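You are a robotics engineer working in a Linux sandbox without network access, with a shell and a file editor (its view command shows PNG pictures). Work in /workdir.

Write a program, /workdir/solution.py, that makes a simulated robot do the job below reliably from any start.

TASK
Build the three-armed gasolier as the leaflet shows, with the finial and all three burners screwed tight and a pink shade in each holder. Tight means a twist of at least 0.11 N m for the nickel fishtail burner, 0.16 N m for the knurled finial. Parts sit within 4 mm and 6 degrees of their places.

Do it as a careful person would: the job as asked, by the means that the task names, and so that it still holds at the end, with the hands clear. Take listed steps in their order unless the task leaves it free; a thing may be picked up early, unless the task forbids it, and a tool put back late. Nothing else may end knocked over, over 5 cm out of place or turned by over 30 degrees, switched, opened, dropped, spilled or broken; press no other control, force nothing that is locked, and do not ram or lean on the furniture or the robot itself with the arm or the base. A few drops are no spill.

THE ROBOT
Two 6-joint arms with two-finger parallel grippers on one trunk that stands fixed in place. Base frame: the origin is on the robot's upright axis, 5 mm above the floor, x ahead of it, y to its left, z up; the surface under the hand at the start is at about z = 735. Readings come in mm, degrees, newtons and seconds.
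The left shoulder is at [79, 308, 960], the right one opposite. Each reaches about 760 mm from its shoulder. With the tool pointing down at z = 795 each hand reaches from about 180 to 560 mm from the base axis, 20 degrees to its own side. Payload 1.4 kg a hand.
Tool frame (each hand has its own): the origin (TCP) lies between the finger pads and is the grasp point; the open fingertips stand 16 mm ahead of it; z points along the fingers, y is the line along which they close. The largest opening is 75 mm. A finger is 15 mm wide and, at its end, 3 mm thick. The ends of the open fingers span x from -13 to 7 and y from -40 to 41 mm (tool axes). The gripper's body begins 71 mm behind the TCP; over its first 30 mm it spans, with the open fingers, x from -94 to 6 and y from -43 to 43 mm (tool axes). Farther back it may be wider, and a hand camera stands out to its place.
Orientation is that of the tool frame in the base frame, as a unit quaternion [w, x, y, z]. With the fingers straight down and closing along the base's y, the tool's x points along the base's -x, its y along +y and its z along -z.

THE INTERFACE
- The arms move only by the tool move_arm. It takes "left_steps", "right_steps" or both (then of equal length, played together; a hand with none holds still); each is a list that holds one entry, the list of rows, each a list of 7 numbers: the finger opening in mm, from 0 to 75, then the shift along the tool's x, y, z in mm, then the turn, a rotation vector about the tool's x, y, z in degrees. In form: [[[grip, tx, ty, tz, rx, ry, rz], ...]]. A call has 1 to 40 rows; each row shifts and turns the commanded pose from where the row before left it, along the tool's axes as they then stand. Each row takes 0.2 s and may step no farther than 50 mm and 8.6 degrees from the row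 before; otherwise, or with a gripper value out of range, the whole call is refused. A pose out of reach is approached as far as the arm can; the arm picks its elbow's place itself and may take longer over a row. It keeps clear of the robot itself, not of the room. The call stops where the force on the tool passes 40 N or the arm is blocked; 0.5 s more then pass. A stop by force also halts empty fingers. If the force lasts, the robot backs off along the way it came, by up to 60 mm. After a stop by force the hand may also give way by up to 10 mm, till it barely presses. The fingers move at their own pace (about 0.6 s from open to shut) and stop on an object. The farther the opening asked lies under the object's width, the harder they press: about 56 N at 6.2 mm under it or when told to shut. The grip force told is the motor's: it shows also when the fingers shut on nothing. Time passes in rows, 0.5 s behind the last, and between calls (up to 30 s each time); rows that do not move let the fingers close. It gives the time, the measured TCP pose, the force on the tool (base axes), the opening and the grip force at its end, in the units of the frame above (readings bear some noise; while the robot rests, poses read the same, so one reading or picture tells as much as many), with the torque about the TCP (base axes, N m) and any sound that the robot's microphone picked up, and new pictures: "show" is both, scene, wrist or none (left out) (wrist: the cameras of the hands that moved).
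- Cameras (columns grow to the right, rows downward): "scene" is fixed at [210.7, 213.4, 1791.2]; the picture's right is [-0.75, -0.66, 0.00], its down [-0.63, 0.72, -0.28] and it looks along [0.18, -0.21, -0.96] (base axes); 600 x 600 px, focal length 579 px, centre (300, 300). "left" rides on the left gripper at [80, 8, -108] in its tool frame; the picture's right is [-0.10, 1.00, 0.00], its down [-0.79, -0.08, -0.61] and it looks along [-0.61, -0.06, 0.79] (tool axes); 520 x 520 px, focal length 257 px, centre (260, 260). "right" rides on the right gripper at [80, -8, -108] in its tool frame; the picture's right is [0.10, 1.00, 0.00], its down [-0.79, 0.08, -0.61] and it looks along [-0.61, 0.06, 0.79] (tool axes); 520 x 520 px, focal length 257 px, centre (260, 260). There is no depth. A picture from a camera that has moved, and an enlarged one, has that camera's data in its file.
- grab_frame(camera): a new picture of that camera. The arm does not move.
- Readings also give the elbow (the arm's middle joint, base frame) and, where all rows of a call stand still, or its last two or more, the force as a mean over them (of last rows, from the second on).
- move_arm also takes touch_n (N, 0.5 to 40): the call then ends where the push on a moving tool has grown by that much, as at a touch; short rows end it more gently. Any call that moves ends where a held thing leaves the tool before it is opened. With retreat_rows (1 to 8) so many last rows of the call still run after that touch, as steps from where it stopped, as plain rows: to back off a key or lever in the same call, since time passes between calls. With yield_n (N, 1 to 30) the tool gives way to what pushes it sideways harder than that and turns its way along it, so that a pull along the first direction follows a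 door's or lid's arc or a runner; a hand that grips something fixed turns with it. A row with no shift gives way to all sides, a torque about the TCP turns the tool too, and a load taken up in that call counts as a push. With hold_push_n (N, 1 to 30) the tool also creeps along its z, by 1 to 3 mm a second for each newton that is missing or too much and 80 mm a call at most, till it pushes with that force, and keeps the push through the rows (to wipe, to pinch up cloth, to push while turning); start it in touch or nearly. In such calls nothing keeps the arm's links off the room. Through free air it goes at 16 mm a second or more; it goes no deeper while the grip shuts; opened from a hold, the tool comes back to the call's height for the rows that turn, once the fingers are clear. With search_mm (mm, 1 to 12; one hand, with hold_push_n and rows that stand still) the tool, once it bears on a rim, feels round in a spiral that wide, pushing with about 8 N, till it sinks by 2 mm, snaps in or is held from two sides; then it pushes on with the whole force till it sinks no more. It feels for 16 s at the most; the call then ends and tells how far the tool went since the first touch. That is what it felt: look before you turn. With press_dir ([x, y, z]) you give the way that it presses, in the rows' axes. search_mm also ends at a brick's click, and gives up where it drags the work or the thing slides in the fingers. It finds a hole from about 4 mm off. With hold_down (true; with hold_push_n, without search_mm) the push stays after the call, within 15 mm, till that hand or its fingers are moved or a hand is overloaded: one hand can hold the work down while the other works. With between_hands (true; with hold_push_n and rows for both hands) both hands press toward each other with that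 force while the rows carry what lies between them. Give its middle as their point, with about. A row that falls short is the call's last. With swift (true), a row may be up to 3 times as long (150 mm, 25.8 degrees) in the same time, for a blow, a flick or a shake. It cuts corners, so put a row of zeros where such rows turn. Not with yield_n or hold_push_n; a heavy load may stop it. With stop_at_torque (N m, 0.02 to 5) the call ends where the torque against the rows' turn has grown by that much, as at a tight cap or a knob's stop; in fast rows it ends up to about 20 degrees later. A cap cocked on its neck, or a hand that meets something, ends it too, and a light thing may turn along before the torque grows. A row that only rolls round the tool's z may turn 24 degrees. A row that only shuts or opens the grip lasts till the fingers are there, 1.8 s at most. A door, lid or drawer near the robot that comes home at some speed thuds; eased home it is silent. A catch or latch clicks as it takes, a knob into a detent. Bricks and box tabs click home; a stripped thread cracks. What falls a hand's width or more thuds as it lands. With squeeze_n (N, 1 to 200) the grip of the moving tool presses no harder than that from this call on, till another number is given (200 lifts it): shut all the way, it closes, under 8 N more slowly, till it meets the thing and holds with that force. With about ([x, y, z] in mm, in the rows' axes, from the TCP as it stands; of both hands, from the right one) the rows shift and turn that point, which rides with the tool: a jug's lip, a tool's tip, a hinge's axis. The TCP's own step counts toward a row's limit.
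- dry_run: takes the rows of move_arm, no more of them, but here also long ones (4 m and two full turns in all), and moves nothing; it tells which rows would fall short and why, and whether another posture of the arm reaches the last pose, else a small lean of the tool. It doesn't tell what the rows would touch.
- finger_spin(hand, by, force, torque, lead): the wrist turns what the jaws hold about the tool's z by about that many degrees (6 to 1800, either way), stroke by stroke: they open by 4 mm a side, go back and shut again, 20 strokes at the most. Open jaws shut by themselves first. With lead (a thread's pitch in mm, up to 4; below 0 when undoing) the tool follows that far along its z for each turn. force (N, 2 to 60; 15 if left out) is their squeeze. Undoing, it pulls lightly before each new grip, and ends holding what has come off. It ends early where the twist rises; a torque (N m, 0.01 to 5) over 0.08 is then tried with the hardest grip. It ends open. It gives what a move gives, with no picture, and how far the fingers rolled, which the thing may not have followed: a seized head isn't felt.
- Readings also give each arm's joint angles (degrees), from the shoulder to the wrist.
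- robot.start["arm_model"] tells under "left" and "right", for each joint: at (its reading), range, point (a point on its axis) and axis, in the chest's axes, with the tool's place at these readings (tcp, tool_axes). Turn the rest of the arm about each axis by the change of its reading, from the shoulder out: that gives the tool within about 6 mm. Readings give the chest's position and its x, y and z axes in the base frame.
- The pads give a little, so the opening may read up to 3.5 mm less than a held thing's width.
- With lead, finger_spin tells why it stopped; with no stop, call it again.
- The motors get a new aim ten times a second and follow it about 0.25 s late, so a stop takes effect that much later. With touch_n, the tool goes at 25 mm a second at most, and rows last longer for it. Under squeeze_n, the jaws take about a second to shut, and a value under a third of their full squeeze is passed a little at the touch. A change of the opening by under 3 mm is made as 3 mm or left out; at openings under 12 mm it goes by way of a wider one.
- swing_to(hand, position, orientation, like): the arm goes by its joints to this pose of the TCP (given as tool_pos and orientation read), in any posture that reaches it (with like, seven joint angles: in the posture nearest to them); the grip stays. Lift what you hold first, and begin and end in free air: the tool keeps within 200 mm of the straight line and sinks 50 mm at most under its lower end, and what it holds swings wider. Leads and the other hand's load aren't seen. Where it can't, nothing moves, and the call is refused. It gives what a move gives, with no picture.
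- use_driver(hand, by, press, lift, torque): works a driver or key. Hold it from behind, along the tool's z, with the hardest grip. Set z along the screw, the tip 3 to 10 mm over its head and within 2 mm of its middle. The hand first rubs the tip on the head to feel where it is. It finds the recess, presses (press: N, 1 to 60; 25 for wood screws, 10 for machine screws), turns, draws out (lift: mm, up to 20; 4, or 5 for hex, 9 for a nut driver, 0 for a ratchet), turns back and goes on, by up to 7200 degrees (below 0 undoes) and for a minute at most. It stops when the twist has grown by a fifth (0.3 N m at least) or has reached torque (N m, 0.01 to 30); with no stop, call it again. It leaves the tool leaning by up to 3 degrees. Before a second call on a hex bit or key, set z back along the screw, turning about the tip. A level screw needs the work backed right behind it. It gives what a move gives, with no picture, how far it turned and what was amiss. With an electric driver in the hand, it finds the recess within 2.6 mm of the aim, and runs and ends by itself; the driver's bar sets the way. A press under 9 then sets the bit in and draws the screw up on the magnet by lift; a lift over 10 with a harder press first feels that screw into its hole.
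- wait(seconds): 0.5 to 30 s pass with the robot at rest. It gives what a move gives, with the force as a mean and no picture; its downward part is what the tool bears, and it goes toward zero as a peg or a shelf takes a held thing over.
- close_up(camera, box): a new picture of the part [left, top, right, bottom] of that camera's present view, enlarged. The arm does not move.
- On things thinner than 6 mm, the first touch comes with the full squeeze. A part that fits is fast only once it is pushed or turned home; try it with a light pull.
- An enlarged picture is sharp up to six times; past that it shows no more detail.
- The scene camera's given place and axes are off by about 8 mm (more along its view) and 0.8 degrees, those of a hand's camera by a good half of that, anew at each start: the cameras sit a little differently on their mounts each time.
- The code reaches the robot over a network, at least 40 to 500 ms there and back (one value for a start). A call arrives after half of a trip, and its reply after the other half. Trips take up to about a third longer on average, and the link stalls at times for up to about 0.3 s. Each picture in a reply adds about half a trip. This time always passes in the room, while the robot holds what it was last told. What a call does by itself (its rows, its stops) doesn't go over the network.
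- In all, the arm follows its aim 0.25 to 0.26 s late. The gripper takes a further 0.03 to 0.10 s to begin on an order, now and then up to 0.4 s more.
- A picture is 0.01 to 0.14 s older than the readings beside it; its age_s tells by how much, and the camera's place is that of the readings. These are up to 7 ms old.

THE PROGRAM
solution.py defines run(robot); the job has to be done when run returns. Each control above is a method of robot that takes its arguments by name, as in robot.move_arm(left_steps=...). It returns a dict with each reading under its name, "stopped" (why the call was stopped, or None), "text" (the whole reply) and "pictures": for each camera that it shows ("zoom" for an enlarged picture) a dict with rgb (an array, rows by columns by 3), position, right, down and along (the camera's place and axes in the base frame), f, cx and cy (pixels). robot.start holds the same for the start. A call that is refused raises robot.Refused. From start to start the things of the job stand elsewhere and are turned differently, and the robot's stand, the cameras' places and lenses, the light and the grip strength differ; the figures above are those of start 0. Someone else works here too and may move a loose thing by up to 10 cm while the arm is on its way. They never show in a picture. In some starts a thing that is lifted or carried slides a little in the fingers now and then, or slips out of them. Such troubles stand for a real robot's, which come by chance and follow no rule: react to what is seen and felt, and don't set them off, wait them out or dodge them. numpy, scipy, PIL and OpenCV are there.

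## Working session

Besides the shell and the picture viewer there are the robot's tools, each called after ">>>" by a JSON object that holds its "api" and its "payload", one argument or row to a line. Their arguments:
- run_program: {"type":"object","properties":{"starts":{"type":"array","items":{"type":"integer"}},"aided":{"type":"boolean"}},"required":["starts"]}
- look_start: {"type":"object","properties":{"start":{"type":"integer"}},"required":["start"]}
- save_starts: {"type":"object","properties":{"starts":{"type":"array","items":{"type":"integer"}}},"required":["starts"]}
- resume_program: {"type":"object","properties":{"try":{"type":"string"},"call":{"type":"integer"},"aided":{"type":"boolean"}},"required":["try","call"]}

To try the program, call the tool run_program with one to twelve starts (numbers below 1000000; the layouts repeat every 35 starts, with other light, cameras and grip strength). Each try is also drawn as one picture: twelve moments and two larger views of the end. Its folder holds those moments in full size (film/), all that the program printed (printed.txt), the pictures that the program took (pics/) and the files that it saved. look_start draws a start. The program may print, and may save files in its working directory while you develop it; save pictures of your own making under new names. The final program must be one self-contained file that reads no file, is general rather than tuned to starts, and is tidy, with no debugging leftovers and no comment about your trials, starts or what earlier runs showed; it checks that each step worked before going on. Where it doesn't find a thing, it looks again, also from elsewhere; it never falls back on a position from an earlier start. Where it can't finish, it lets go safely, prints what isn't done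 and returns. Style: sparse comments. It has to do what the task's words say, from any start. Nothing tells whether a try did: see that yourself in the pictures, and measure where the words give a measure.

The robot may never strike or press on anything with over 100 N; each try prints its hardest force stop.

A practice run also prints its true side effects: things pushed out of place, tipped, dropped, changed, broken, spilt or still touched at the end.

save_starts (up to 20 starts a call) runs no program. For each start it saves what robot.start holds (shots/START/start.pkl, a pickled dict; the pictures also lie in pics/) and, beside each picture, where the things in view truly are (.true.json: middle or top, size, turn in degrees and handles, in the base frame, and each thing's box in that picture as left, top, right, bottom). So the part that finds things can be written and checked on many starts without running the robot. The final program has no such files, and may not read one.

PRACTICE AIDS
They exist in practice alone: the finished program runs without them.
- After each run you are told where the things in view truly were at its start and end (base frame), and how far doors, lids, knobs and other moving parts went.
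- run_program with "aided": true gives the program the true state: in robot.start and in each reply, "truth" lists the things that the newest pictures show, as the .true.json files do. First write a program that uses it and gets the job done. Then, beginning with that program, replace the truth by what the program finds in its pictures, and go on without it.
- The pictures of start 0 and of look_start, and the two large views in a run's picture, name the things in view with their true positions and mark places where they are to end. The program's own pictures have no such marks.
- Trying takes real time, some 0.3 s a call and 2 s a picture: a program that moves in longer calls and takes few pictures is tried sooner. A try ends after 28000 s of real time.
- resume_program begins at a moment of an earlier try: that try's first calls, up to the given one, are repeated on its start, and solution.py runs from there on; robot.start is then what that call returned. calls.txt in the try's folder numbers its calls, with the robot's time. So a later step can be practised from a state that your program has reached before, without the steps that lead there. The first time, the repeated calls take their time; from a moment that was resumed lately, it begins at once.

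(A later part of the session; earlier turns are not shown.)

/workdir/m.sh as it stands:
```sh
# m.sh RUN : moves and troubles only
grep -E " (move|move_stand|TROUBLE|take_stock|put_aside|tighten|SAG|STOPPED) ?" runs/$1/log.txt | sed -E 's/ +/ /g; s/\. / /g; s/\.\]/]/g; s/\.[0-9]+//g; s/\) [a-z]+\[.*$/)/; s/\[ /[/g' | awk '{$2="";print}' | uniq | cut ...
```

```bash
cd /workdir && sh m.sh 027_start185 120 | head -30; grep -E " (awkward|drag) " runs/027_start{185,188,199,200,202,209}/log.txt | sed -E 's/np.float64\(([-0-9]*\.[0-9]?)[0-9e-]*\)/\1/g; s/ +/ /g' | cut -c6-130;  sh m.sh 027_start185 120 | tail -12; sh m.sh 027_start188 120 | tail -14
```

```text
2  take_stock
36  move burner[481 -42 745] (right g(110,20,0) [341 117 745]/88 False 11) None
42  TROUBLE the burner is not where it was
42  move holder[343 -54 744] (left g(0,51,0) [434 258 744]/0 False 9) None
70  move holder[355 64 743] (right g(0,51,0) [480 -177 744]/0 False 10) None
98  move burner[480 -51 745] (right g(-70,20,0) [367 144 745 ]/88 False 11) None
125  move_stand [409 -24 736]/0
148  move arm[393 200 751] (left g(50,22,5) [520 259 744]/3 False 18)
172  move arm[617 209 767] (left g(60,22,5) [434 -26 803]/0 True 12)
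203  SAG left [0 -4 3 -10 -6 2]
214  move arm[520 262 770] (left g(20,14,0) [421 6 803]/0 True 4)
228  STOPPED stopped in row 13 (left hand): the held thing left the tool; the commanded pose is now the measured one
229  TROUBLE stopped in row 13 (left hand): the held thing left the tool; the commanded pose is now the measured one
233  move arm[344 362 761] (left g(-20,14,0) [421 5 803]/0 True 5)
263  move arm[514 251 769] (left g(-10,14,0) [400 -22 803]/0 True 4)
316  move cover[709 315 743] (left g(45,58,1) [418 -14 842]/0 True 7)
322  TROUBLE the cover is not where it was
322  take_stock
377  move cover[705 315 742] (left g(45,58,1) [418 -13 842]/0 True 15)
383  TROUBLE the cover is not where it was
383  take_stock
402  SAG left [-0 2 7 -4 -0 0]
414  take_stock
423  move cover[700 313 742] (left g(40,58,1) [418 -14 842]/0 True 13)
428  TROUBLE the cover is not where it was
428  take_stock
447  TROUBLE no room to grip the cover
458  SAG left [0 8 -9 12 1 -0]
465  put_aside left cover[728 319 766]
479  take_stock
027_start185/log.txt: 297 504 awkward [(68.2, array([ 0.6, -1. , -0.2, -0.9, 0.1, -0. , -0.2, -0. ]))]
027_start185/log.txt: 297 504 awkward [(0.4, array([-0.7, -0. , 0.1, 0.7, 0. , -0.7, -0. , -0. ]))]
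027_start185/log.txt: 297 504 drag cover[758. 325. 742.] left (0.04 [748. 329.7 766.3]/44 0 [-0. -0. 1.])
027_start185/log.txt: 362 609 awkward [(59.3, array([ 0.8, -1. , -0.1, 0.9, 0.1, 0. , -0.1, -0.2]))]
027_start185/log.txt: 362 609 awkward [(0.3, array([-0.7, -0. , 0.1, 0.7, 0. , 0. , -0. , -0. ]))]
027_start185/log.txt: 362 609 drag cover[755. 325. 742.] left (0.02 [744.4 329.7 766.8]/43 0 [-0. -0. 1.])
027_start185/log.txt: 396 668 awkward [(41.0, array([ 0.7, -1. , -0.3, 0.2, 0.1, -0. , -0.2, -0.2]))]
027_start185/log.txt: 396 668 awkward [(0.3, array([-0.7, -0. , 0. , 0.8, 0. , 0.2, -0. , -0. ]))]
027_start185/log.txt: 396 668 drag cover[750. 321. 743.] left (0.00 [739.9 326.6 767.9]/41 0 [-0. -0. 1.])
027_start185/log.txt: 442 732 awkward [(7.7, array([ 0.7, -1. , -0. , 0.2, 0.2, -0. , -0.1, 0.1]))]
027_start185/log.txt: 447 742 awkward [(8.8, array([ 0.7, -1. , 0.1, 0.2, 0.2, 0. , -0.1, 0. ]))]
027_start188/log.txt: 937 1910 awkward [(0.2, array([-0.7, -0. , -0. , -0.4, 0. , -0.2, -0. , 0. ]))]
027_start188/log.txt: 937 1910 drag shade[ 705. -199. 771.] right (0.01 [ 697.3 -205.2 819.4]/39 0 [-0. 0. 1.])
027_start188/log.txt: 968 1965 awkward [(0.3, array([-0.1, 0.1, -0. , 0. , -0. , 0.1, -0. , -0. ])), (0.2, array([-0.2, -0. ,
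027_start199/log.txt: 296 512 awkward [(1.3, array([ 0.3, 0. , 0. , 0.5, -0.1, 0.6, -0. , -0.1]))]
027_start200/log.txt: 23 34 awkward [(1.3, array([ 0.4, 0. , -0.3, 0.3, -0. , 0.8, -0. , 0. ]))]
790  move burner[451 -239 763] (right g(-10,20,0) [502 -77 848]/1 True 5)
824  tighten burner[502 -78 848]
909  move burner[356 130 745] (left g(70,20,0) [433 90 848]/1 True 6)
943  tighten burner[432 91 847]
1011  move burner[565 -352 754] (right g(-40,20,0) [321 -55 848]/1 True 8)
1043  tighten burner[321 -55 847]
1107  STOPPED stopped in row 18 (right hand): the held thing left the tool; the commanded pose is now the measured one
1108  TROUBLE stopped in row 18 (right hand): the held thing left the tool; the commanded pose is now the measured one
1123  move shade[351 -224 778] (right g(20,57,0) [501 -78 849]/1 True 4)
1154  move shade[712 -257 769] (right g(50,57,0) [437 89 848]/1 True 5)
1190  move shade[485 -462 764] (right g(100,57,0) [309 -445 755]/76 False 10)
1219  move shade[333 -422 764] (right g(50,57,0) [319 -49 848]/1 True 5)
860  move shade[398 347 785] (left g(0,57,0) [369 270 854]/1 True 4)
894  move shade[545 -166 784] (right g(20,57,0) [334 91 854]/1 True 4)
923  move shade[699 -186 774] (right g(120,57,0) [331 -43 761]/76 False 12)
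931  TROUBLE the shade has moved
932  move shade[701 -191 773] (right g(120,57,0) [331 -43 761]/76 False 14)
937  TROUBLE no room to grip the shade
942  TROUBLE the shade has moved
943  move shade[707 -207 769] (right g(135,57,0) [366 -262 770]/76 False 17)
979  put_aside right shade[385 -289 816]
991  take_stock
1000  move shade[369 -12 769] (left g(70,57,0) [507 154 854]/1 True 6)
1053  take_stock
1122  take_stock
1186  move shade[470 110 770] (left g(60,57,0) [506 154 854]/1 True 8)
```

```bash
cd /workdir && wc -l src/*.py && cat tmp/label.txt | tail -5 && ls data | tail -20 && ps aux | grep python | head
```

```text
   117 src/dev.py
    55 src/dev0.py
    25 src/e1.py
     9 src/e10.py
    25 src/e11.py
    11 src/e12.py
    13 src/e13.py
     9 src/e2.py
    16 src/e3.py
    57 src/e4.py
    29 src/e5.py
    28 src/e6.py
    12 src/e7.py
    21 src/e8.py
    24 src/e9.py
     7 src/full.py
    20 src/head.py
   103 src/kin.py
   347 src/motion.py
   122 src/parts.py
    46 src/parts0.py
   272 src/plan.py
   178 src/shapes.py
   279 src/skills.py
   252 src/task.py
   144 src/vision.py
  1243 src/weights.py
   737 src/world.py
  4201 total
027_start200 796 670 [2795.  224. 7255.    0.]
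027_start190 455 358 [1724.  120. 3646.    0.]
c117.pkl
c118.pkl
c125.pkl
c136.pkl
c35.pkl
c38.pkl
c40.pkl
c45.pkl
r024_start0.pkl
r024_start4.pkl
r025_start141.pkl
r025_start144.pkl
r025_start146.pkl
r025_start152.pkl
r025_start156.pkl
r025_start159.pkl
r025_start166.pkl
r025_start173.pkl
r027_start190.pkl
r027_start200.pkl
agent    10686  0.0  0.0   4320  2600 ?        S    10:34   0:00 grep python
```

```bash
cd /workdir && cat src/plan.py
```

```text
# ---- Planning: by which hands, grasps and stops on the table a part gets to its seat.

Grasp = namedtuple('Grasp', 'T centre width cost angle')
Choice = namedtuple('Choice', 'cost T width way', defaults=[UP])
Step = namedtuple('Step', 'hand grasp goal last cost')
HOVER = 40.0
TIPPING = {'finial': (45, 28, 27), 'burner': (52, 36, 12), 'shade': (60, 45, 8), 'holder': (46, 42, 72), 'cover': (45, 40, 72)}


class Seat(Node):
    """Where a part belongs; depth is how far it slides on."""

    def __init__(self, kind, parent, local, depth):
        super().__init__(local, parent)
        self.kind, self.depth, self.part, self.done, self.tries = kind, depth, None, False, 0
        self.clear = SHAPES['burner'].high[2] if kind == 'shade' else depth


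def grasp_family(centre, width, reaches, angles, yaw=0, lean=0):
    """Reaches say how far the fingertips pass the gripped point, each with its cost."""
    return [Grasp(pose(tool_rotation(yaw, angle, lean), centre) @ pose(None, (0, 0, reach - 15.5)),
                  np.array(centre, float), width, cost, angle) for reach, cost in reaches for angle in angles]


def closes(kind, grasp):
    """Whether the fingers get to the gripped place before they meet some other piece of the part."""
    x = apply(inv(grasp.T), SHAPES[kind].skin(2))
    return all(FINGERS[s].distance(x - (0, s * grasp.width / 2, 0)).min() > -0.6 for s in (1, -1))


@lru_cache(None)
def grasps(kind):
    steep, any_way = range(-50, 61, 10), [-150, -135, *range(-120, 121, 10), 135, 150]
    if kind == 'arm':
        families = [((0, 0, 33), 14.5, [(6, 0)], steep, yaw) for yaw in (0, 180)]
        families += [((22, 0, 31.5), 8.7, [(6 - abs(lean) / 20, 3 + abs(lean) / 60)], steep[::1 + bool(lean)], yaw, lean)
                     for yaw in (0, 180) for lean in range(-75, 76, 15)]
        families += [((STUD_OUT, 0, 40), 22, [(5, 5)], steep[1::2] if yaw % 180 != 90 else any_way, yaw)
                     for yaw in range(0, 360, 30)]
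        return [grasp for family in families for grasp in grasp_family(*family) if closes(kind, grasp)]
    height, width, reaches, angles = {
        'stand': (112, 5.5, [(12, 0)], steep), 'cover': (6.5, 58, [(4.3, 0), (2.3, 1.5)], [*steep, 45, -125, 130]),
        'holder': (12, 51, [(7, 0), (3, 1.5)], [*steep, -125, 130]), 'shade': (38, 57.2, [(9, 0), (3, 1.5)], any_way),
        'finial': (9, 24.1, [(5.5, 0), (2.5, 2)], any_way), 'burner': (21, 19.7, [(5, 0), (2, 2)], any_way)}[kind]
    length = SHAPES[kind].high[2]
    by_its_ends = [grasp for yaw in (90, 270) for lean in (90, -90) if kind in SCREWED
                   for grasp in grasp_family((0, 0, length / 2), length, [(4, 3 + 3 * (kind == 'finial'))], [0], yaw, lean)]
    return grasp_family((0, 0, height), width, reaches, angles) + by_its_ends


def miss(part, T):
    """How far a part is from a pose: across, above, and in degrees."""
    step = step_to(np.zeros(3), inv(part.nearest(T)) @ part.T)
    return np.array([np.hypot(*step[:2]), step[2], np.linalg.norm(step[3:])])


def levelled(T):
    """The same pose of a round part, with its y axis level."""
    y = unit(np.cross(UP, T[:3, 2]) + [0, 1e-7, 0])
    return pose(np.column_stack([np.cross(y, T[:3, 2]), y, T[:3, 2]]), T[:3, 3])


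def spins(step):
    return np.array([pose(rot([0, 0, a])) for a in range(0, 360, step)])


def tipped(kind, grasp):
    """A part that is held at a flat angle is let go on the edge of its foot, and rights itself."""
    camera_side, wedge_side, most = TIPPING.get(kind, (0, 0, 0))
    angle = np.clip(grasp.angle - np.clip(grasp.angle, -wedge_side, camera_side), -most, most)
    return resting(kind, rot([0, angle, 0]), np.zeros(3)), abs(angle) / 10


def resting(kind, R, spot):
    shape = SHAPES[kind]
    return pose(R, spot - R @ shape.middle * (1, 1, 0) - (shape.corners @ R[2]).min() * UP)


def rate_poses(world, hand, T, widths, lift, **more):
    """The cost of working at each tool pose and rising from it, and the best of some openings there."""
    margin = np.minimum(hand.solve(T)[1], hand.solve(raised(T, lift))[1] + 1)
    costs, best = np.full(len(T), np.inf), np.zeros(len(T))
    live = (margin > 2) & (T[:, 2, 2] < -0.2)
    for extra, width in enumerate(widths):
        centres, radii = hand.gripper(width)
        i = np.flatnonzero(live)
        i = i[(T[i, 2, :3] @ centres.T + T[i, 2, 3:] - radii).min(1, initial=np.inf) > world.level]
        gap = np.full(len(i), np.inf)
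        for height in (0, 0.4 * lift, lift):
            if len(i):
                gap = np.minimum(gap, clearance(world, hand, raised(T[i], height), width, alone=True, **more))
                i, gap = i[gap > 0.5], gap[gap > 0.5]
        cost = 0.5 * extra + 3 / (margin[i] - 1) + 5 / gap + 2 * (1 + T[i, 2, 2])
        best[i[cost < costs[i]]], costs[i] = width, np.minimum(cost, costs[i])
        live[i[gap > 4]] = False
    return costs, best


def choices(world, hand, kind, at, among=None, lift=HOVER, setting=False, step=15, **more):
    """For each grasp, the best tool pose at which to take or leave a part that has this pose."""
    among = among or grasps(kind)
    at, turns = (levelled(at), spins(step)) if kind in ROUND else (at, spins(360))
    lean = [tipped(kind, g) if setting and at[2, 2] > 0.99 else (np.eye(4), 0) for g in among]
    T = at @ turns @ np.array([L @ g.T for g, (L, _) in zip(among, lean)])[:, None]
    costs, widths = np.zeros((2, *T.shape[:2]))
    for width in {g.width for g in among}:
        same = np.array([g.width == width for g in among])
        rated = rate_poses(world, hand, T[same].reshape(-1, 4, 4), (min(width + 20, 75), width + 8), lift, **more)
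        costs[same], widths[same] = np.reshape(rated, (2, same.sum(), -1))
    return [Choice(c.min() + extra, t[c.argmin()], w[c.argmin()]) for c, t, w, (_, extra) in zip(costs, T, widths, lean)]


def presses(part):
    """Grasps of no width: the shut fingertips stand over the part's top, to press on it and drag it."""
    above = part.place + 60 * UP + [(0, 0, 0), (8, 0, 0), (0, 8, 0)]
    depths = np.minimum(part.shape.hit(apply(inv(part.T), above), np.tile(-part.T[2, :3], (3, 1)), np.inf), 200)
    top = above[depths.argmin()] - (depths.min() - 6) * UP
    return [g._replace(T=inv(part.T) @ g.T, centre=apply(inv(part.T), top)) for lean in (-40, 0, 40)
            for yaw in range(0, 360, 60) for g in grasp_family(top, 0, [(0, 0)], (-24, 0, 24, 45), yaw, lean)]


def awkward_grasp(world, part, among):
    """For a part at the edge of reach: a hand, a grasp that may be askew and off the middle, and a slanting way out."""
    table = [np.array(column) for column in zip(*among)]

    def unpack(x):
        G, centres, widths, costs, _ = (column[((x[0] + 1) / 2.001 * len(among)).astype(int)] for column in table)
        skew, aside = np.minimum(500 / (widths + 1), 25), x[1] * np.where(widths > 40, 0.25 * widths, 1.5)
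        R = G[:, :3, :3] @ rot(np.column_stack([x[2] * skew, x[3] * 12, x[4] * skew])) @ G[:, :3, :3].transpose(0, 2, 1)
        G[:, :3, 3] -= centres
        G[:, :3], centres[:, 0] = R @ G[:, :3], centres[:, 0] + aside
        G[:, :3, 3] += centres
        T = G.copy()
        T[:, :3] = rot(np.outer(x[5] * 200 * (part.kind in ROUND) * (widths > 0), UP)) @ G[:, :3]
        return G, centres, widths, costs / 2 + (3, 2, 0, 2) @ x[1:5] ** 2, part.T @ T, unit(np.insert(2.5 * x[6:].T, 2, 1, 1))

    def cost(x, hand):
        _, _, widths, costs, T, ways = unpack(x)
        out = np.repeat(T[:, None], 3, 1)
        out[..., :3, 3] += ways[:, None] * [[0], [0.4 * HOVER], [HOVER]]
        gap = hand.solve(out)[1] + 1
        for width in set(widths):
            same = widths == width
            room = clearance(world, hand, out[same].reshape(-1, 4, 4), width and width + 10, alone=True)
            gap[same] = np.minimum(gap[same], room.reshape(-1, 3))
        return costs + 8 / (np.maximum(gap.min(1), 0) + 1) - ways[:, 2] + (20 - 5 * np.minimum(gap, 0).sum(1)) * (gap.min(1) < 0)

    found = {hand: differential_evolution(cost, [(-1, 1)] * 8, [hand], maxiter=80, popsize=50, seed=world.looks,
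                                          polish=False, updating='deferred', vectorized=True)
             for hand in world.hands.values() if np.linalg.norm((hand.parent.place - part.place)[:2]) < 780}
    hand = min(found, key=lambda hand: found[hand].fun, default=None)
    log('awkward', [(r.fun, r.x) for r in found.values()])
    if not hand or found[hand].fun > 25:
        return None
    G, centre, width, own, T, way = (column[0] for column in unpack(found[hand].x[:, None]))
    return hand, Grasp(G, centre, width, own, np.degrees(np.arctan2(G[0, 2], -G[2, 2]))), Choice(own, T, width and width + 10, way)


def swing(world, hand, seat, held):
    """The tool pose from which the longest clear clockwise stroke round a screw begins, and its degrees."""
    T = seat.T @ spins(10)[::-1] @ held
    clear = rate_poses(world, hand, T, [36], seat.depth + 15, ignore=[seat.part])[0] < 4
    runs = [np.argmin(np.roll(clear, -i)) for i in range(len(T))]
    return T[np.argmax(runs)], 10.0 * (max(runs) - 1)


def screw_grasp(world, seat):
    """The hand and grasp that give a long stroke round a screwed part, with the tool as straight as may be."""
    above, best = max(miss(seat.part, seat.T)[1], 0), (-np.inf, None, None, None)
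    for hand in world.hands.values():
        for grasp in grasps(seat.kind):
            if abs(grasp.angle) <= 40 and not grasp.cost:
                T, degrees = swing(world, hand, seat, raised(grasp.T, above))
                if degrees > 35:
                    best = max(best, (degrees - 3 * abs(grasp.angle), hand, grasp, T), key=lambda option: option[0])
    if best[1] is None:
        raise Trouble('no room to turn the %s' % seat.kind)
    return best[1:]


def free_spots(world, part, keep_off):
    """Level places with room round them, away from some points: first for both hands, then for each."""
    x = np.stack(np.meshgrid(np.arange(TABLE_EDGE + 55, 200, 12), np.arange(-500, 400, 12), 0), -1).reshape(-1, 3)
    x, size = apply(world.room, x), min(part.shape.radius, 35 + 15 * (part.kind == 'arm'))
    x[:, 2] = world.ground(x, size + 5)
    taken = [apply(t.T, t.shape.skin(20)) for t in world.all('leaflet', 'nipple', *COUNT) if t is not part]
    taken = np.vstack(taken + [keep_off, apply(world.one('rack').T, RACK_SOCKETS.skin(20))])
    room = cKDTree(taken[:, :2]).query(x[:, :2])[0] - size
    fit = (x[:, 2] == world.ground(x, -size - 5)) & (room > 20) & (PLATE.distance(x + 90 * UP) > 88)
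    x, crowding = x[fit], 1500 / room[fit]
    reach = np.array([np.linalg.norm((x - h.parent.place)[:, :2], axis=1) for h in world.hands.values()])
    spots, near = [], np.linalg.norm(x - part.place, axis=1) / 6
    for cost in (reach.max(0), abs(reach[0] - 310) + near, abs(reach[1] - 310) + near,
                 np.maximum(reach[0] - 140, reach[1]), np.maximum(reach[0], reach[1] - 140), reach.max(0)):
        if len(x):
            spots.append(x[np.argmin(cost + crowding)])
            crowding = crowding + 200 * (np.linalg.norm(x - spots[-1], axis=1) < 45)
    return spots


def next_step(world, part, seat, keep_off, shunned, aside=False):
    """The first move of the cheapest way to the seat. Aside asks for a way that begins with a stop on the table."""
    kind, hands, among = part.kind, list(world.hands.values()), grasps(part.kind)

    def costs(at, **more):
        return np.array([[c.cost for c in choices(world, hand, kind, at, **more)] for hand in hands])

    def stop(R, spot):
        at = resting(kind, R, spot)
        more = dict(ignore=[part], extra=[Thing(kind, at)], step=30 if R[2, 2] > 0.9 else 180)
        taking = costs(at, **more)
        leaving = costs(at, setting=True, **more) if R[2, 2] > 0.9 and kind in TIPPING else taking
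        return at, taking, leaving + (R[2, 2] < 0.9) + 3 * (kind == 'arm' or kind in SCREWED and R[2, 2] > 0.9)

    own = 3 + np.array([[g.cost + sum(0.5 + 2 * np.exp(-4 * np.sum((g.T - old.T)[:3, :3] ** 2))
                                      for h, p, old in shunned if h is hand and p.kind == kind)
                         for g in among] for hand in hands])
    never = np.full(own.shape, np.inf)
    seated = costs(seat.T, lift=seat.clear + 15, ignore=[part, seat.part], extra=[Thing(kind, seat.T)])
    nodes, spots = [(part.T, costs(part.T), never), (seat.T, never, seated)], None
    lying = min(rest_turns(kind), key=lambda R: np.linalg.norm(R[2] - (part.T if kind == 'arm' else levelled(part.T))[2, :3]))
    if kind in ('finial', 'shade') and lying[2, 2] < 0.9:
        lying = rest_turns(kind)[1]
    for enough in (9.5, 15, np.inf):
        links = np.array([[taking + own + leaving for _, _, leaving in nodes] for _, taking, _ in nodes])
        links[0, 1] += np.inf if aside else 0
        to_go = np.where(np.arange(len(nodes)) == 1, 0, np.inf)
        for _ in range(3):
            to_go = np.minimum(to_go, (links.min((2, 3)) + to_go).min(1))
        total = links[0] + to_go[:, None, None]
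        if total.min() < enough:
            node, hand, grasp = np.unravel_index(total.argmin(), total.shape)
            return Step(hands[hand], among[grasp], nodes[node][0], node == 1, total.min())
        if spots is None:
            spots = free_spots(world, part, keep_off)
            yaws = range(0, 360, 90) if kind == 'arm' else [0]
            nodes += [stop(rot([0, 0, a]) @ rest_turns(kind)[0], spot) for spot in spots for a in yaws]
        elif lying[2, 2] < 0.9 and enough < np.inf:
            nodes += [stop(rot([0, 0, a]) @ lying, spot) for spot in spots[:3] for a in range(0, 360, 45)]
    return None


def stand_site(world, seats):
    """A pose for the stand at which the hands can work straight down on every screw, and few parts are in the way."""
    stand, room = world.one('stand'), world.room
    sites = np.array([stand.T] + [pose(rot([0, 0, a]) @ stand.T[:3, :3], apply(room, (x, y, 0)))
                                  for x in range(-100, 90, 15) for y in range(-75, 76, 15) for a in range(-60, 61, 15)])
    screws = apply(sites, [apply(inv(stand.T), s.place) for s in seats if s.kind in SCREWED])
    reach = np.min([np.linalg.norm((screws - h.parent.place)[..., :2], axis=2) for h in world.hands.values()], 0)
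    ahead, moved = apply(inv(room), screws)[..., 0], np.linalg.norm(sites[:, :3, 3] - stand.T[:3, 3], axis=1)
    over = np.stack([reach - 445, 235 - reach, TABLE_EDGE + 70 - ahead, ahead - 150, 250 - screws[..., 0]])
    costs = (np.maximum(over, 0) ** 2).sum((0, 2)) / 150 + moved / 150 + 2 * (moved > 0)
    costs += 1 - sites[:, :3, 0] @ stand.T[:3, 0]
    foot = np.vstack([stand.shape.corners[::5], apply(world.one('nipple').local, SHAPES['nipple'].corners)])
    costs[1:] += 1000 * (world.ground(apply(sites[1:], foot), 8).max(1) > world.level)
    for part in world.loose():
        apart = np.linalg.norm((sites[:, :3, 3] - part.place)[:, :2], axis=1) - part.shape.radius
        costs += 6 * (apart < 85) if part.kind == 'arm' else np.clip((150 - apart) / 60, 0, 1)
    return sites[costs.argmin()]


def seats_of(stand):
    """All seats, in the leaflet's order."""
    arms = [Seat('arm', stand, S, SOCKET_TOP - SOCKET_FLOOR) for S in SOCKETS]
    hub, cup = SOCKET_FLOOR + BLOCK_TOP, STUD_FLOOR + HOLDER_FLOOR
    on_rod = [Seat(kind, stand, pose(None, z * UP), ROD_TOP - z) for kind, z in (('cover', hub), ('finial', hub + COVER_TOP))]
    return arms + on_rod + [
        Seat(kind, arm, pose(None, (STUD_OUT, 0, z)), depth)
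        for kind, z, depth in (('holder', STUD_FLOOR, STUD_TOP - STUD_FLOOR), ('burner', cup, STUD_TOP - cup), ('shade', cup, 12))
        for arm in arms]
```

```bash
cd /workdir && cat src/skills.py
```

```text
# ---- Handling the parts.

SQUEEZE = {'stand': 200, 'arm': 200, 'cover': 200, 'finial': 200, 'holder': 40, 'burner': 200, 'shade': 30}
STAND_WEIGHT, PRESS = 11.0, 5.5
PECKS = [(r * np.cos(2.2 * i), r * np.sin(2.2 * i)) for i, r in enumerate((0, 0, 0, 1.3, 1.3, 1.3, 0, 2, 2.3, 2.6, 3, 3))]
LEAD, TIGHT = {'finial': 1.0, 'burner': 1.25}, {'finial': 0.16, 'burner': 0.11}


def present_grasp(part):
    T = inv(part.local)
    if part.kind in ROUND:
        T = pose(rot([0, 0, np.degrees(np.arctan2(T[0, 1], T[1, 1]))])) @ T
    return part.grasp._replace(T=T)


def screwed(seat, T, degrees):
    return seat.T @ pose(rot([0, 0, -degrees]), -degrees / 360 * LEAD[seat.kind] * UP) @ inv(seat.T) @ T


class Fitter(Rig):
    def tool_for(self, part, T):
        return part.nearest(T) @ inv(part.local)

    def check_on(self, hand, thing, *more):
        """Looks whether a thing is still where it was, and at what lies round it."""
        before, was = self.world.looks, thing.T
        self.look(hand.name, thing.place, 330)
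        self.inspect([thing, *more])
        if thing.parent and thing.missed <= before:
            return miss(thing, was)[0] < 15
        if thing.seen <= before or thing not in self.world.things:
            thing.missed, thing.belief = self.world.looks, thing.belief - 0.8
            raise Trouble('the %s is not where it was' % thing.kind)
        across, above, turned = miss(thing, was)
        return np.hypot(across, above) < 15 and turned < 12

    def reach_for(self, hand, part, T, width, way=UP):
        """Brings the open fingers to either side of a part."""
        world, local = self.world, inv(part.T) @ T
        self.make_way(hand, T)
        self.travel(hand, raised(T, HOVER, way), width)
        if not self.check_on(hand, part):
            raise Trouble('the %s has moved' % part.kind)
        if clearance(world, hand, np.array([raised(part.T @ local, z, way) for z in (0, 15)]), width, alone=True).min() < -1.5:
            raise Trouble('no room to grip the %s' % part.kind)
        for height, near_enough, most in ((0.7 * HOVER, 4, 18), (0, 1.3, 12)):
            for shake in (0.6, 0.65, 0.65):
                self.glide(hand, raised(part.T @ local, height, way), shake + 0.2 * bool(height), speed=4, rows=7)
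                self.inspect([part], [hand.name])
                off = step_to(hand.place, raised(part.T @ local, height, way) @ inv(hand.T))
                if np.linalg.norm(off[:3]) > most or np.linalg.norm(off[3:]) > 15 or part not in world.things:
                    raise Trouble('the %s has moved' % part.kind)
                if np.linalg.norm(off[:3]) < near_enough:
                    break

    def take(self, hand, part, grasp, choice):
        world = self.world
        self.reach_for(hand, part, *choice[1:])
        self.set_grip(hand, 0, squeeze_n=SQUEEZE[part.kind])
        if not -6 < hand.width - grasp.width < 6:
            self.set_grip(hand, choice.width)
            world.loosen(part, (3, 3, 3, 8, 8, 8))
            raise Trouble('the %s was not gripped' % part.kind)
        world.attach(part, hand)
        centre = apply(part.local, grasp.centre)
        part.local, part.grasp, part.match = pose(None, (0, -centre[1], 0)) @ part.local, grasp, 0.0
        world.loosen(part, (0.7, 0.5, 0.7, 1.5, 1.5, 1.5), hand.T @ pose(None, centre))

    def rise(self, hand, by=HOVER, way=UP):
        by = max((z for z in np.linspace(0, by, 9) if hand.solve(raised(hand.T, z, way))[1] > -2), default=0)
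        self.glide(hand, raised(hand.T, by, way), 0.5, speed=4, rows=1, weight=0.0)

    def pick(self, part, hand, grasp, choice):
        self.take(hand, part, grasp, choice)
        self.rise(hand, way=choice.way)
        self.feel(hand, part)
        self.inspect([part])

    def drag(self, part, hand, choice):
        """Presses the shut fingertips on a part and draws it toward the middle of the hand's reach."""
        shift = pose(None, 50 * unit(((340, 240 * SIDE[hand.name], 0) - part.place) * (1, 1, 0)))
        self.reach_for(hand, part, *choice[1:])
        T = raised(hand.T, -5)
        self.glide(hand, T, 0.6, False, 1.5, 6, -PRESS)
        self.glide(hand, shift @ T, 0.55, False, 2, 2)
        self.world.put(part, None, shift @ part.T, (9, 9, 2, 4, 4, 0))
        self.rise(hand)
        self.check_on(hand, part)

    def feel(self, hand, part):
        """Makes sure that a part is still held, and allows for its sliding."""
        if hand.width < 0.25 * part.grasp.width:
            raise Trouble('the %s has slipped out' % part.kind)
        self.world.slide(part, 0.06)

    def room_for(self, hand, part, goal, lift=HOVER, seat=None):
        """The tool's pose and opening for leaving a held part at a pose."""
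        return choices(self.world, hand, part.kind, goal, [present_grasp(part)], lift - 10, not seat, ignore=[part])[0]

    def carry(self, hand, part, goal, lift=HOVER, seat=None):
        choice = self.room_for(hand, part, goal, lift, seat)
        if np.isinf(choice.cost):
            raise Trouble('no room to leave the %s' % part.kind)
        self.make_way(hand, choice.T)
        self.travel(hand, raised(choice.T, lift))
        self.feel(hand, part)
        return choice

    def let_go(self, hand, part, width, parent=None):
        self.world.attach(part, parent)
        self.world.loosen(part, (1, 1, 1.5, 2, 2, 2))
        self.set_grip(hand, width)

    def set_down(self, hand, part, goal):
        world = self.world
        choice = self.carry(hand, part, goal)
        self.look(hand.name, goal[:3, 3], 330)
        self.inspect([part])
        corners = apply(choice.T @ part.local, part.shape.corners)
        T = raised(choice.T, world.ground(goal[None, :3, 3])[0] - corners[:, 2].min())
        if clearance(world, hand, raised(T, 3)[None], hand.width, part, alone=True)[0] < 0:
            raise Trouble('no room to leave the %s' % part.kind)
        self.glide(hand, raised(T, 10), rows=6)
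        self.glide(hand, raised(T, -1.5), 0.5, False, 2, 5)
        self.set_grip(hand, hand.width + 6)
        self.let_go(hand, part, choice.width)
        self.rise(hand)
        world.put(part, None, part.nearest(goal), (4, 4, 2, 4, 4, 4))
        part.searches, part.belief, part.match = 0, 2.0, 0.45
        self.check_on(hand, part)

    def look_from_aside(self, hand, part, point):
        """Doubts how a part sits in the fingers, and brings the other camera near, across the first one's sight."""
        world, other = self.world, self.world.other(hand)
        sights = unit([point - world.cameras[h.name].place for h in self.hands])

        def cost(T):
            sight = unit(point - (T @ world.cameras[other.name].local)[:, :3, 3])
            return 2 * ((sight @ sights.T) ** 4).sum(1) + 2 * abs(sight[:, 2])

        world.slide(part, 0.5)
        with suppress(Blocked):
            self.face(other, point, 260, cost)

    def insert(self, hand, part, seat):
        """Lines a held part up over its seat and lowers it on. Gives the opening with which to leave it."""
        world, base = self.world, seat.parent
        over = lambda height, x=0, y=0: seat.T @ pose(None, (x, y, seat.depth + height))
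        for _ in range(3):
            choice = self.carry(hand, part, seat.T, seat.clear + 25, seat)
            if self.check_on(hand, base, part) and miss(part, seat.T)[2] < 15:
                break
        if seat.clear > seat.depth:
            self.glide(hand, self.tool_for(part, raised(seat.T, seat.clear + 8)), rows=6)
        for n, aside in enumerate(PECKS):
            for _ in range(3):
                self.glide(hand, self.tool_for(part, over(6)), rows=6, weight=0.0)
                if n in (2, 6) or part.match < 0.36:
                    self.look_from_aside(hand, part, over(0)[:3, 3])
                self.feel(hand, part)
                self.inspect([part, base], around=over(0)[:3, 3])
                across, _, turned = miss(part, over(6))
                log('miss', miss(part, over(0)), '%.2f' % part.match, np.sqrt(np.diag(world.covariance(part, base))))
                if across < 3 and turned < 2 and part.match > 0.36:
                    break
                if turned > 20 or np.isinf(self.room_for(hand, part, seat.T, 25, seat).cost):
                    raise Trouble('the %s has slid in the fingers' % part.kind)
            if part.match < 0.3:
                raise Trouble('the %s cannot be made out in the fingers' % part.kind)
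            self.settle(hand, self.tool_for(part, over(3, *aside)))
            self.glide(hand, self.tool_for(part, over(-2, *aside)), 0.55, False, 1.2, 1)
            self.glide(hand, self.tool_for(part, over(-2, *aside)), 0.75, False, 10, 12, -PRESS)
            world.jolt(0.3)
            log('peck', miss(part, over(0)), self.reply[hand.name + '_wrist_force'])
            if miss(part, over(0))[1] < -2.5:
                home = over(-7 if part.kind in SCREWED else -seat.depth - 2.5)
                self.glide(hand, self.tool_for(part, home), 0.6, False, 2.5, 8, 0.0)
                log('home', miss(part, seat.T), self.reply[hand.name + '_wrist_force'])
                if miss(part, over(0))[1] < -5:
                    return choice.width
        raise Trouble('the %s does not go on' % part.kind)

    def roll(self, hand, seat, start, degrees, shake=0.55, weight=0.0):
        """Turns the tool clockwise round a screw, following its thread."""
        T = np.array([screwed(seat, start, a) for a in np.linspace(0, degrees, int(abs(degrees) / (8 - 2 * shake)) + 2)])
        size = np.r_[np.full(len(T) - 1, shake), 0] * (-1.0) ** np.arange(len(T))
        self.play(hand, hand.solve(T)[0] + np.outer(size, SHAKE), weight)

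    def regrip(self, hand, seat, grasp, squeeze):
        """Opens, rolls back and grips the screwed part again. Gives the tool's pose and the stroke's length."""
        world, part, before = self.world, seat.part, self.world.looks
        if hand.grip == 0:
            self.set_grip(hand, grasp.width + 12)
        world.loosen(part, (0.1, 0.1, 0.4, 0.3, 0.3, 0))
        world.jolt(0.5)
        for camera in (hand.name, world.other(hand).name, 'scene'):
            if part.seen <= before:
                self.inspect([part, seat.parent], [camera], part.place)
        across, above, turned = miss(part, seat.T)
        log('stroke', miss(part, seat.T), part.seen > before, truth_of(part.kind, part.place))
        if across > 3 or turned > 10 or above > seat.depth + 1:
            raise Trouble('the %s is not on its thread' % part.kind)
        T, degrees = swing(world, hand, seat, raised(grasp.T, max(above, 0)))
        if degrees < 30:
            raise Trouble('no room to turn the %s' % part.kind)
        back = (rotvec(T[:3, :3] @ hand.T[:3, :3].T)[2] + 60) % 360 - 60
        self.roll(hand, seat, screwed(seat, raised(T, 1), back), -back, 0.3)
        self.glide(hand, T, 0.7, rows=6)
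        self.set_grip(hand, 0, squeeze_n=squeeze)
        if abs(hand.width - grasp.width) > 3.5:
            raise Trouble('the %s was not gripped' % part.kind)
        return T, degrees

    def run_down(self, hand, seat, grasp):
        """Turns a part down its thread with a grip that slips before it can turn the stand."""
        part, heights = seat.part, []
        for stroke in range(70):
            T, degrees = self.regrip(hand, seat, grasp, 20)
            heights.append(miss(part, seat.T)[1])
            descent = degrees / 360 * LEAD[seat.kind]
            strokes_to_the_turn = int(540 / degrees) + 1
            if heights[-1] < 0.2 or stroke > strokes_to_the_turn and heights[-1 - strokes_to_the_turn] < heights[-1] + 0.5:
                break
            try:
                self.roll(hand, seat, T, degrees, weight=-2.5 * (stroke == 0))
            except Slip:
                break
            finally:
                log('rolled', degrees, self.reply[hand.name + '_wrist_force'], self.reply[hand.name + '_wrist_torque'])
            if hand.weight:
                self.glide(hand, screwed(seat, T, degrees), 0.55, False, rows=4, weight=0.0)
            part.local = part.local @ pose(None, -min(descent, heights[-1]) * UP)
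        if heights[-1] > 2.5:
            raise Trouble('the %s does not run down its thread' % part.kind)

    def screw_tight(self, hand, seat, grasp):
        """Turns on by degrees, with the full grip, till the wrist feels well over the twist that is asked."""
        world, tight, twists = self.world, TIGHT[seat.kind], [0, 0]
        stand = world.one('stand')
        was = stand.T
        while len(twists) < 70:
            (T, degrees), angle = self.regrip(hand, seat, grasp, 200), 0
            with suppress(Slip):
                while angle < degrees:
                    angle = min(angle + (11 if twists[-1] > 0.4 * tight else 18), degrees)
                    self.glide(hand, screwed(seat, T, angle), 0.6, False, 12, 6)
                    twists.append(seat.T[:3, 2] @ self.reply[hand.name + '_wrist_torque'])
                    felt = np.convolve(twists, np.ones(3) / 3, 'valid')
                    if felt[-1] > 0.6 * tight:
                        world.jolt(1)
                        self.inspect([stand], [hand.name])
                    log('twist', twists[-1].round(2), miss(stand, was), truth_of(seat.kind, seat.place))
                    if felt[-1] > tight + 0.065 or (felt > tight + 0.02).sum() > 5 or (felt.max() > tight + 0.02
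                                                                                       and miss(stand, was)[2] > 4):
                        return self.set_grip(hand, hand.width + 14)
            twists.append(twists[-1])
        raise Trouble('the %s does not get tight' % seat.kind)

    def move_stand(self, site):
        world, stand = self.world, self.world.one('stand')
        T = np.array([stand.T @ turn @ g.T for g in grasps('stand') for turn in spins(15)])
        shift = step_to(np.zeros(3), inv(stand.T) @ site)
        stops = [stand.T @ about(np.zeros(3), share * shift) @ inv(stand.T) for share in (0.5, 1)]
        costs = np.array([rate_poses(world, hand, T, [30], HOVER)[0]
                          + sum(rate_poses(world, hand, stop @ T, [30], HOVER, ignore=[stand])[0] for stop in stops)
                          for hand in self.hands])
        if np.isinf(costs.min()):
            raise Trouble('no room to grip the stand')
        hand = self.hands[costs.min(1).argmin()]
        self.take(hand, stand, grasps('stand')[0], Choice(0, T[costs.min(0).argmin()], 30))
        self.glide(hand, self.tool_for(stand, raised(stand.T, 5)), 0.6, False, 1, 8, STAND_WEIGHT)
        self.glide(hand, self.tool_for(stand, raised(site, 5)), 0.75, False, 5, 10)
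        log('stand', miss(stand, site), self.reply[hand.name + '_wrist_force'], truth_of('stand', stand.place))
        self.glide(hand, self.tool_for(stand, raised(site, -1)), 0.6, False, 1, 8, 0.0)
        self.let_go(hand, stand, 30)
        self.rise(hand)
        self.check_on(hand, stand)
```

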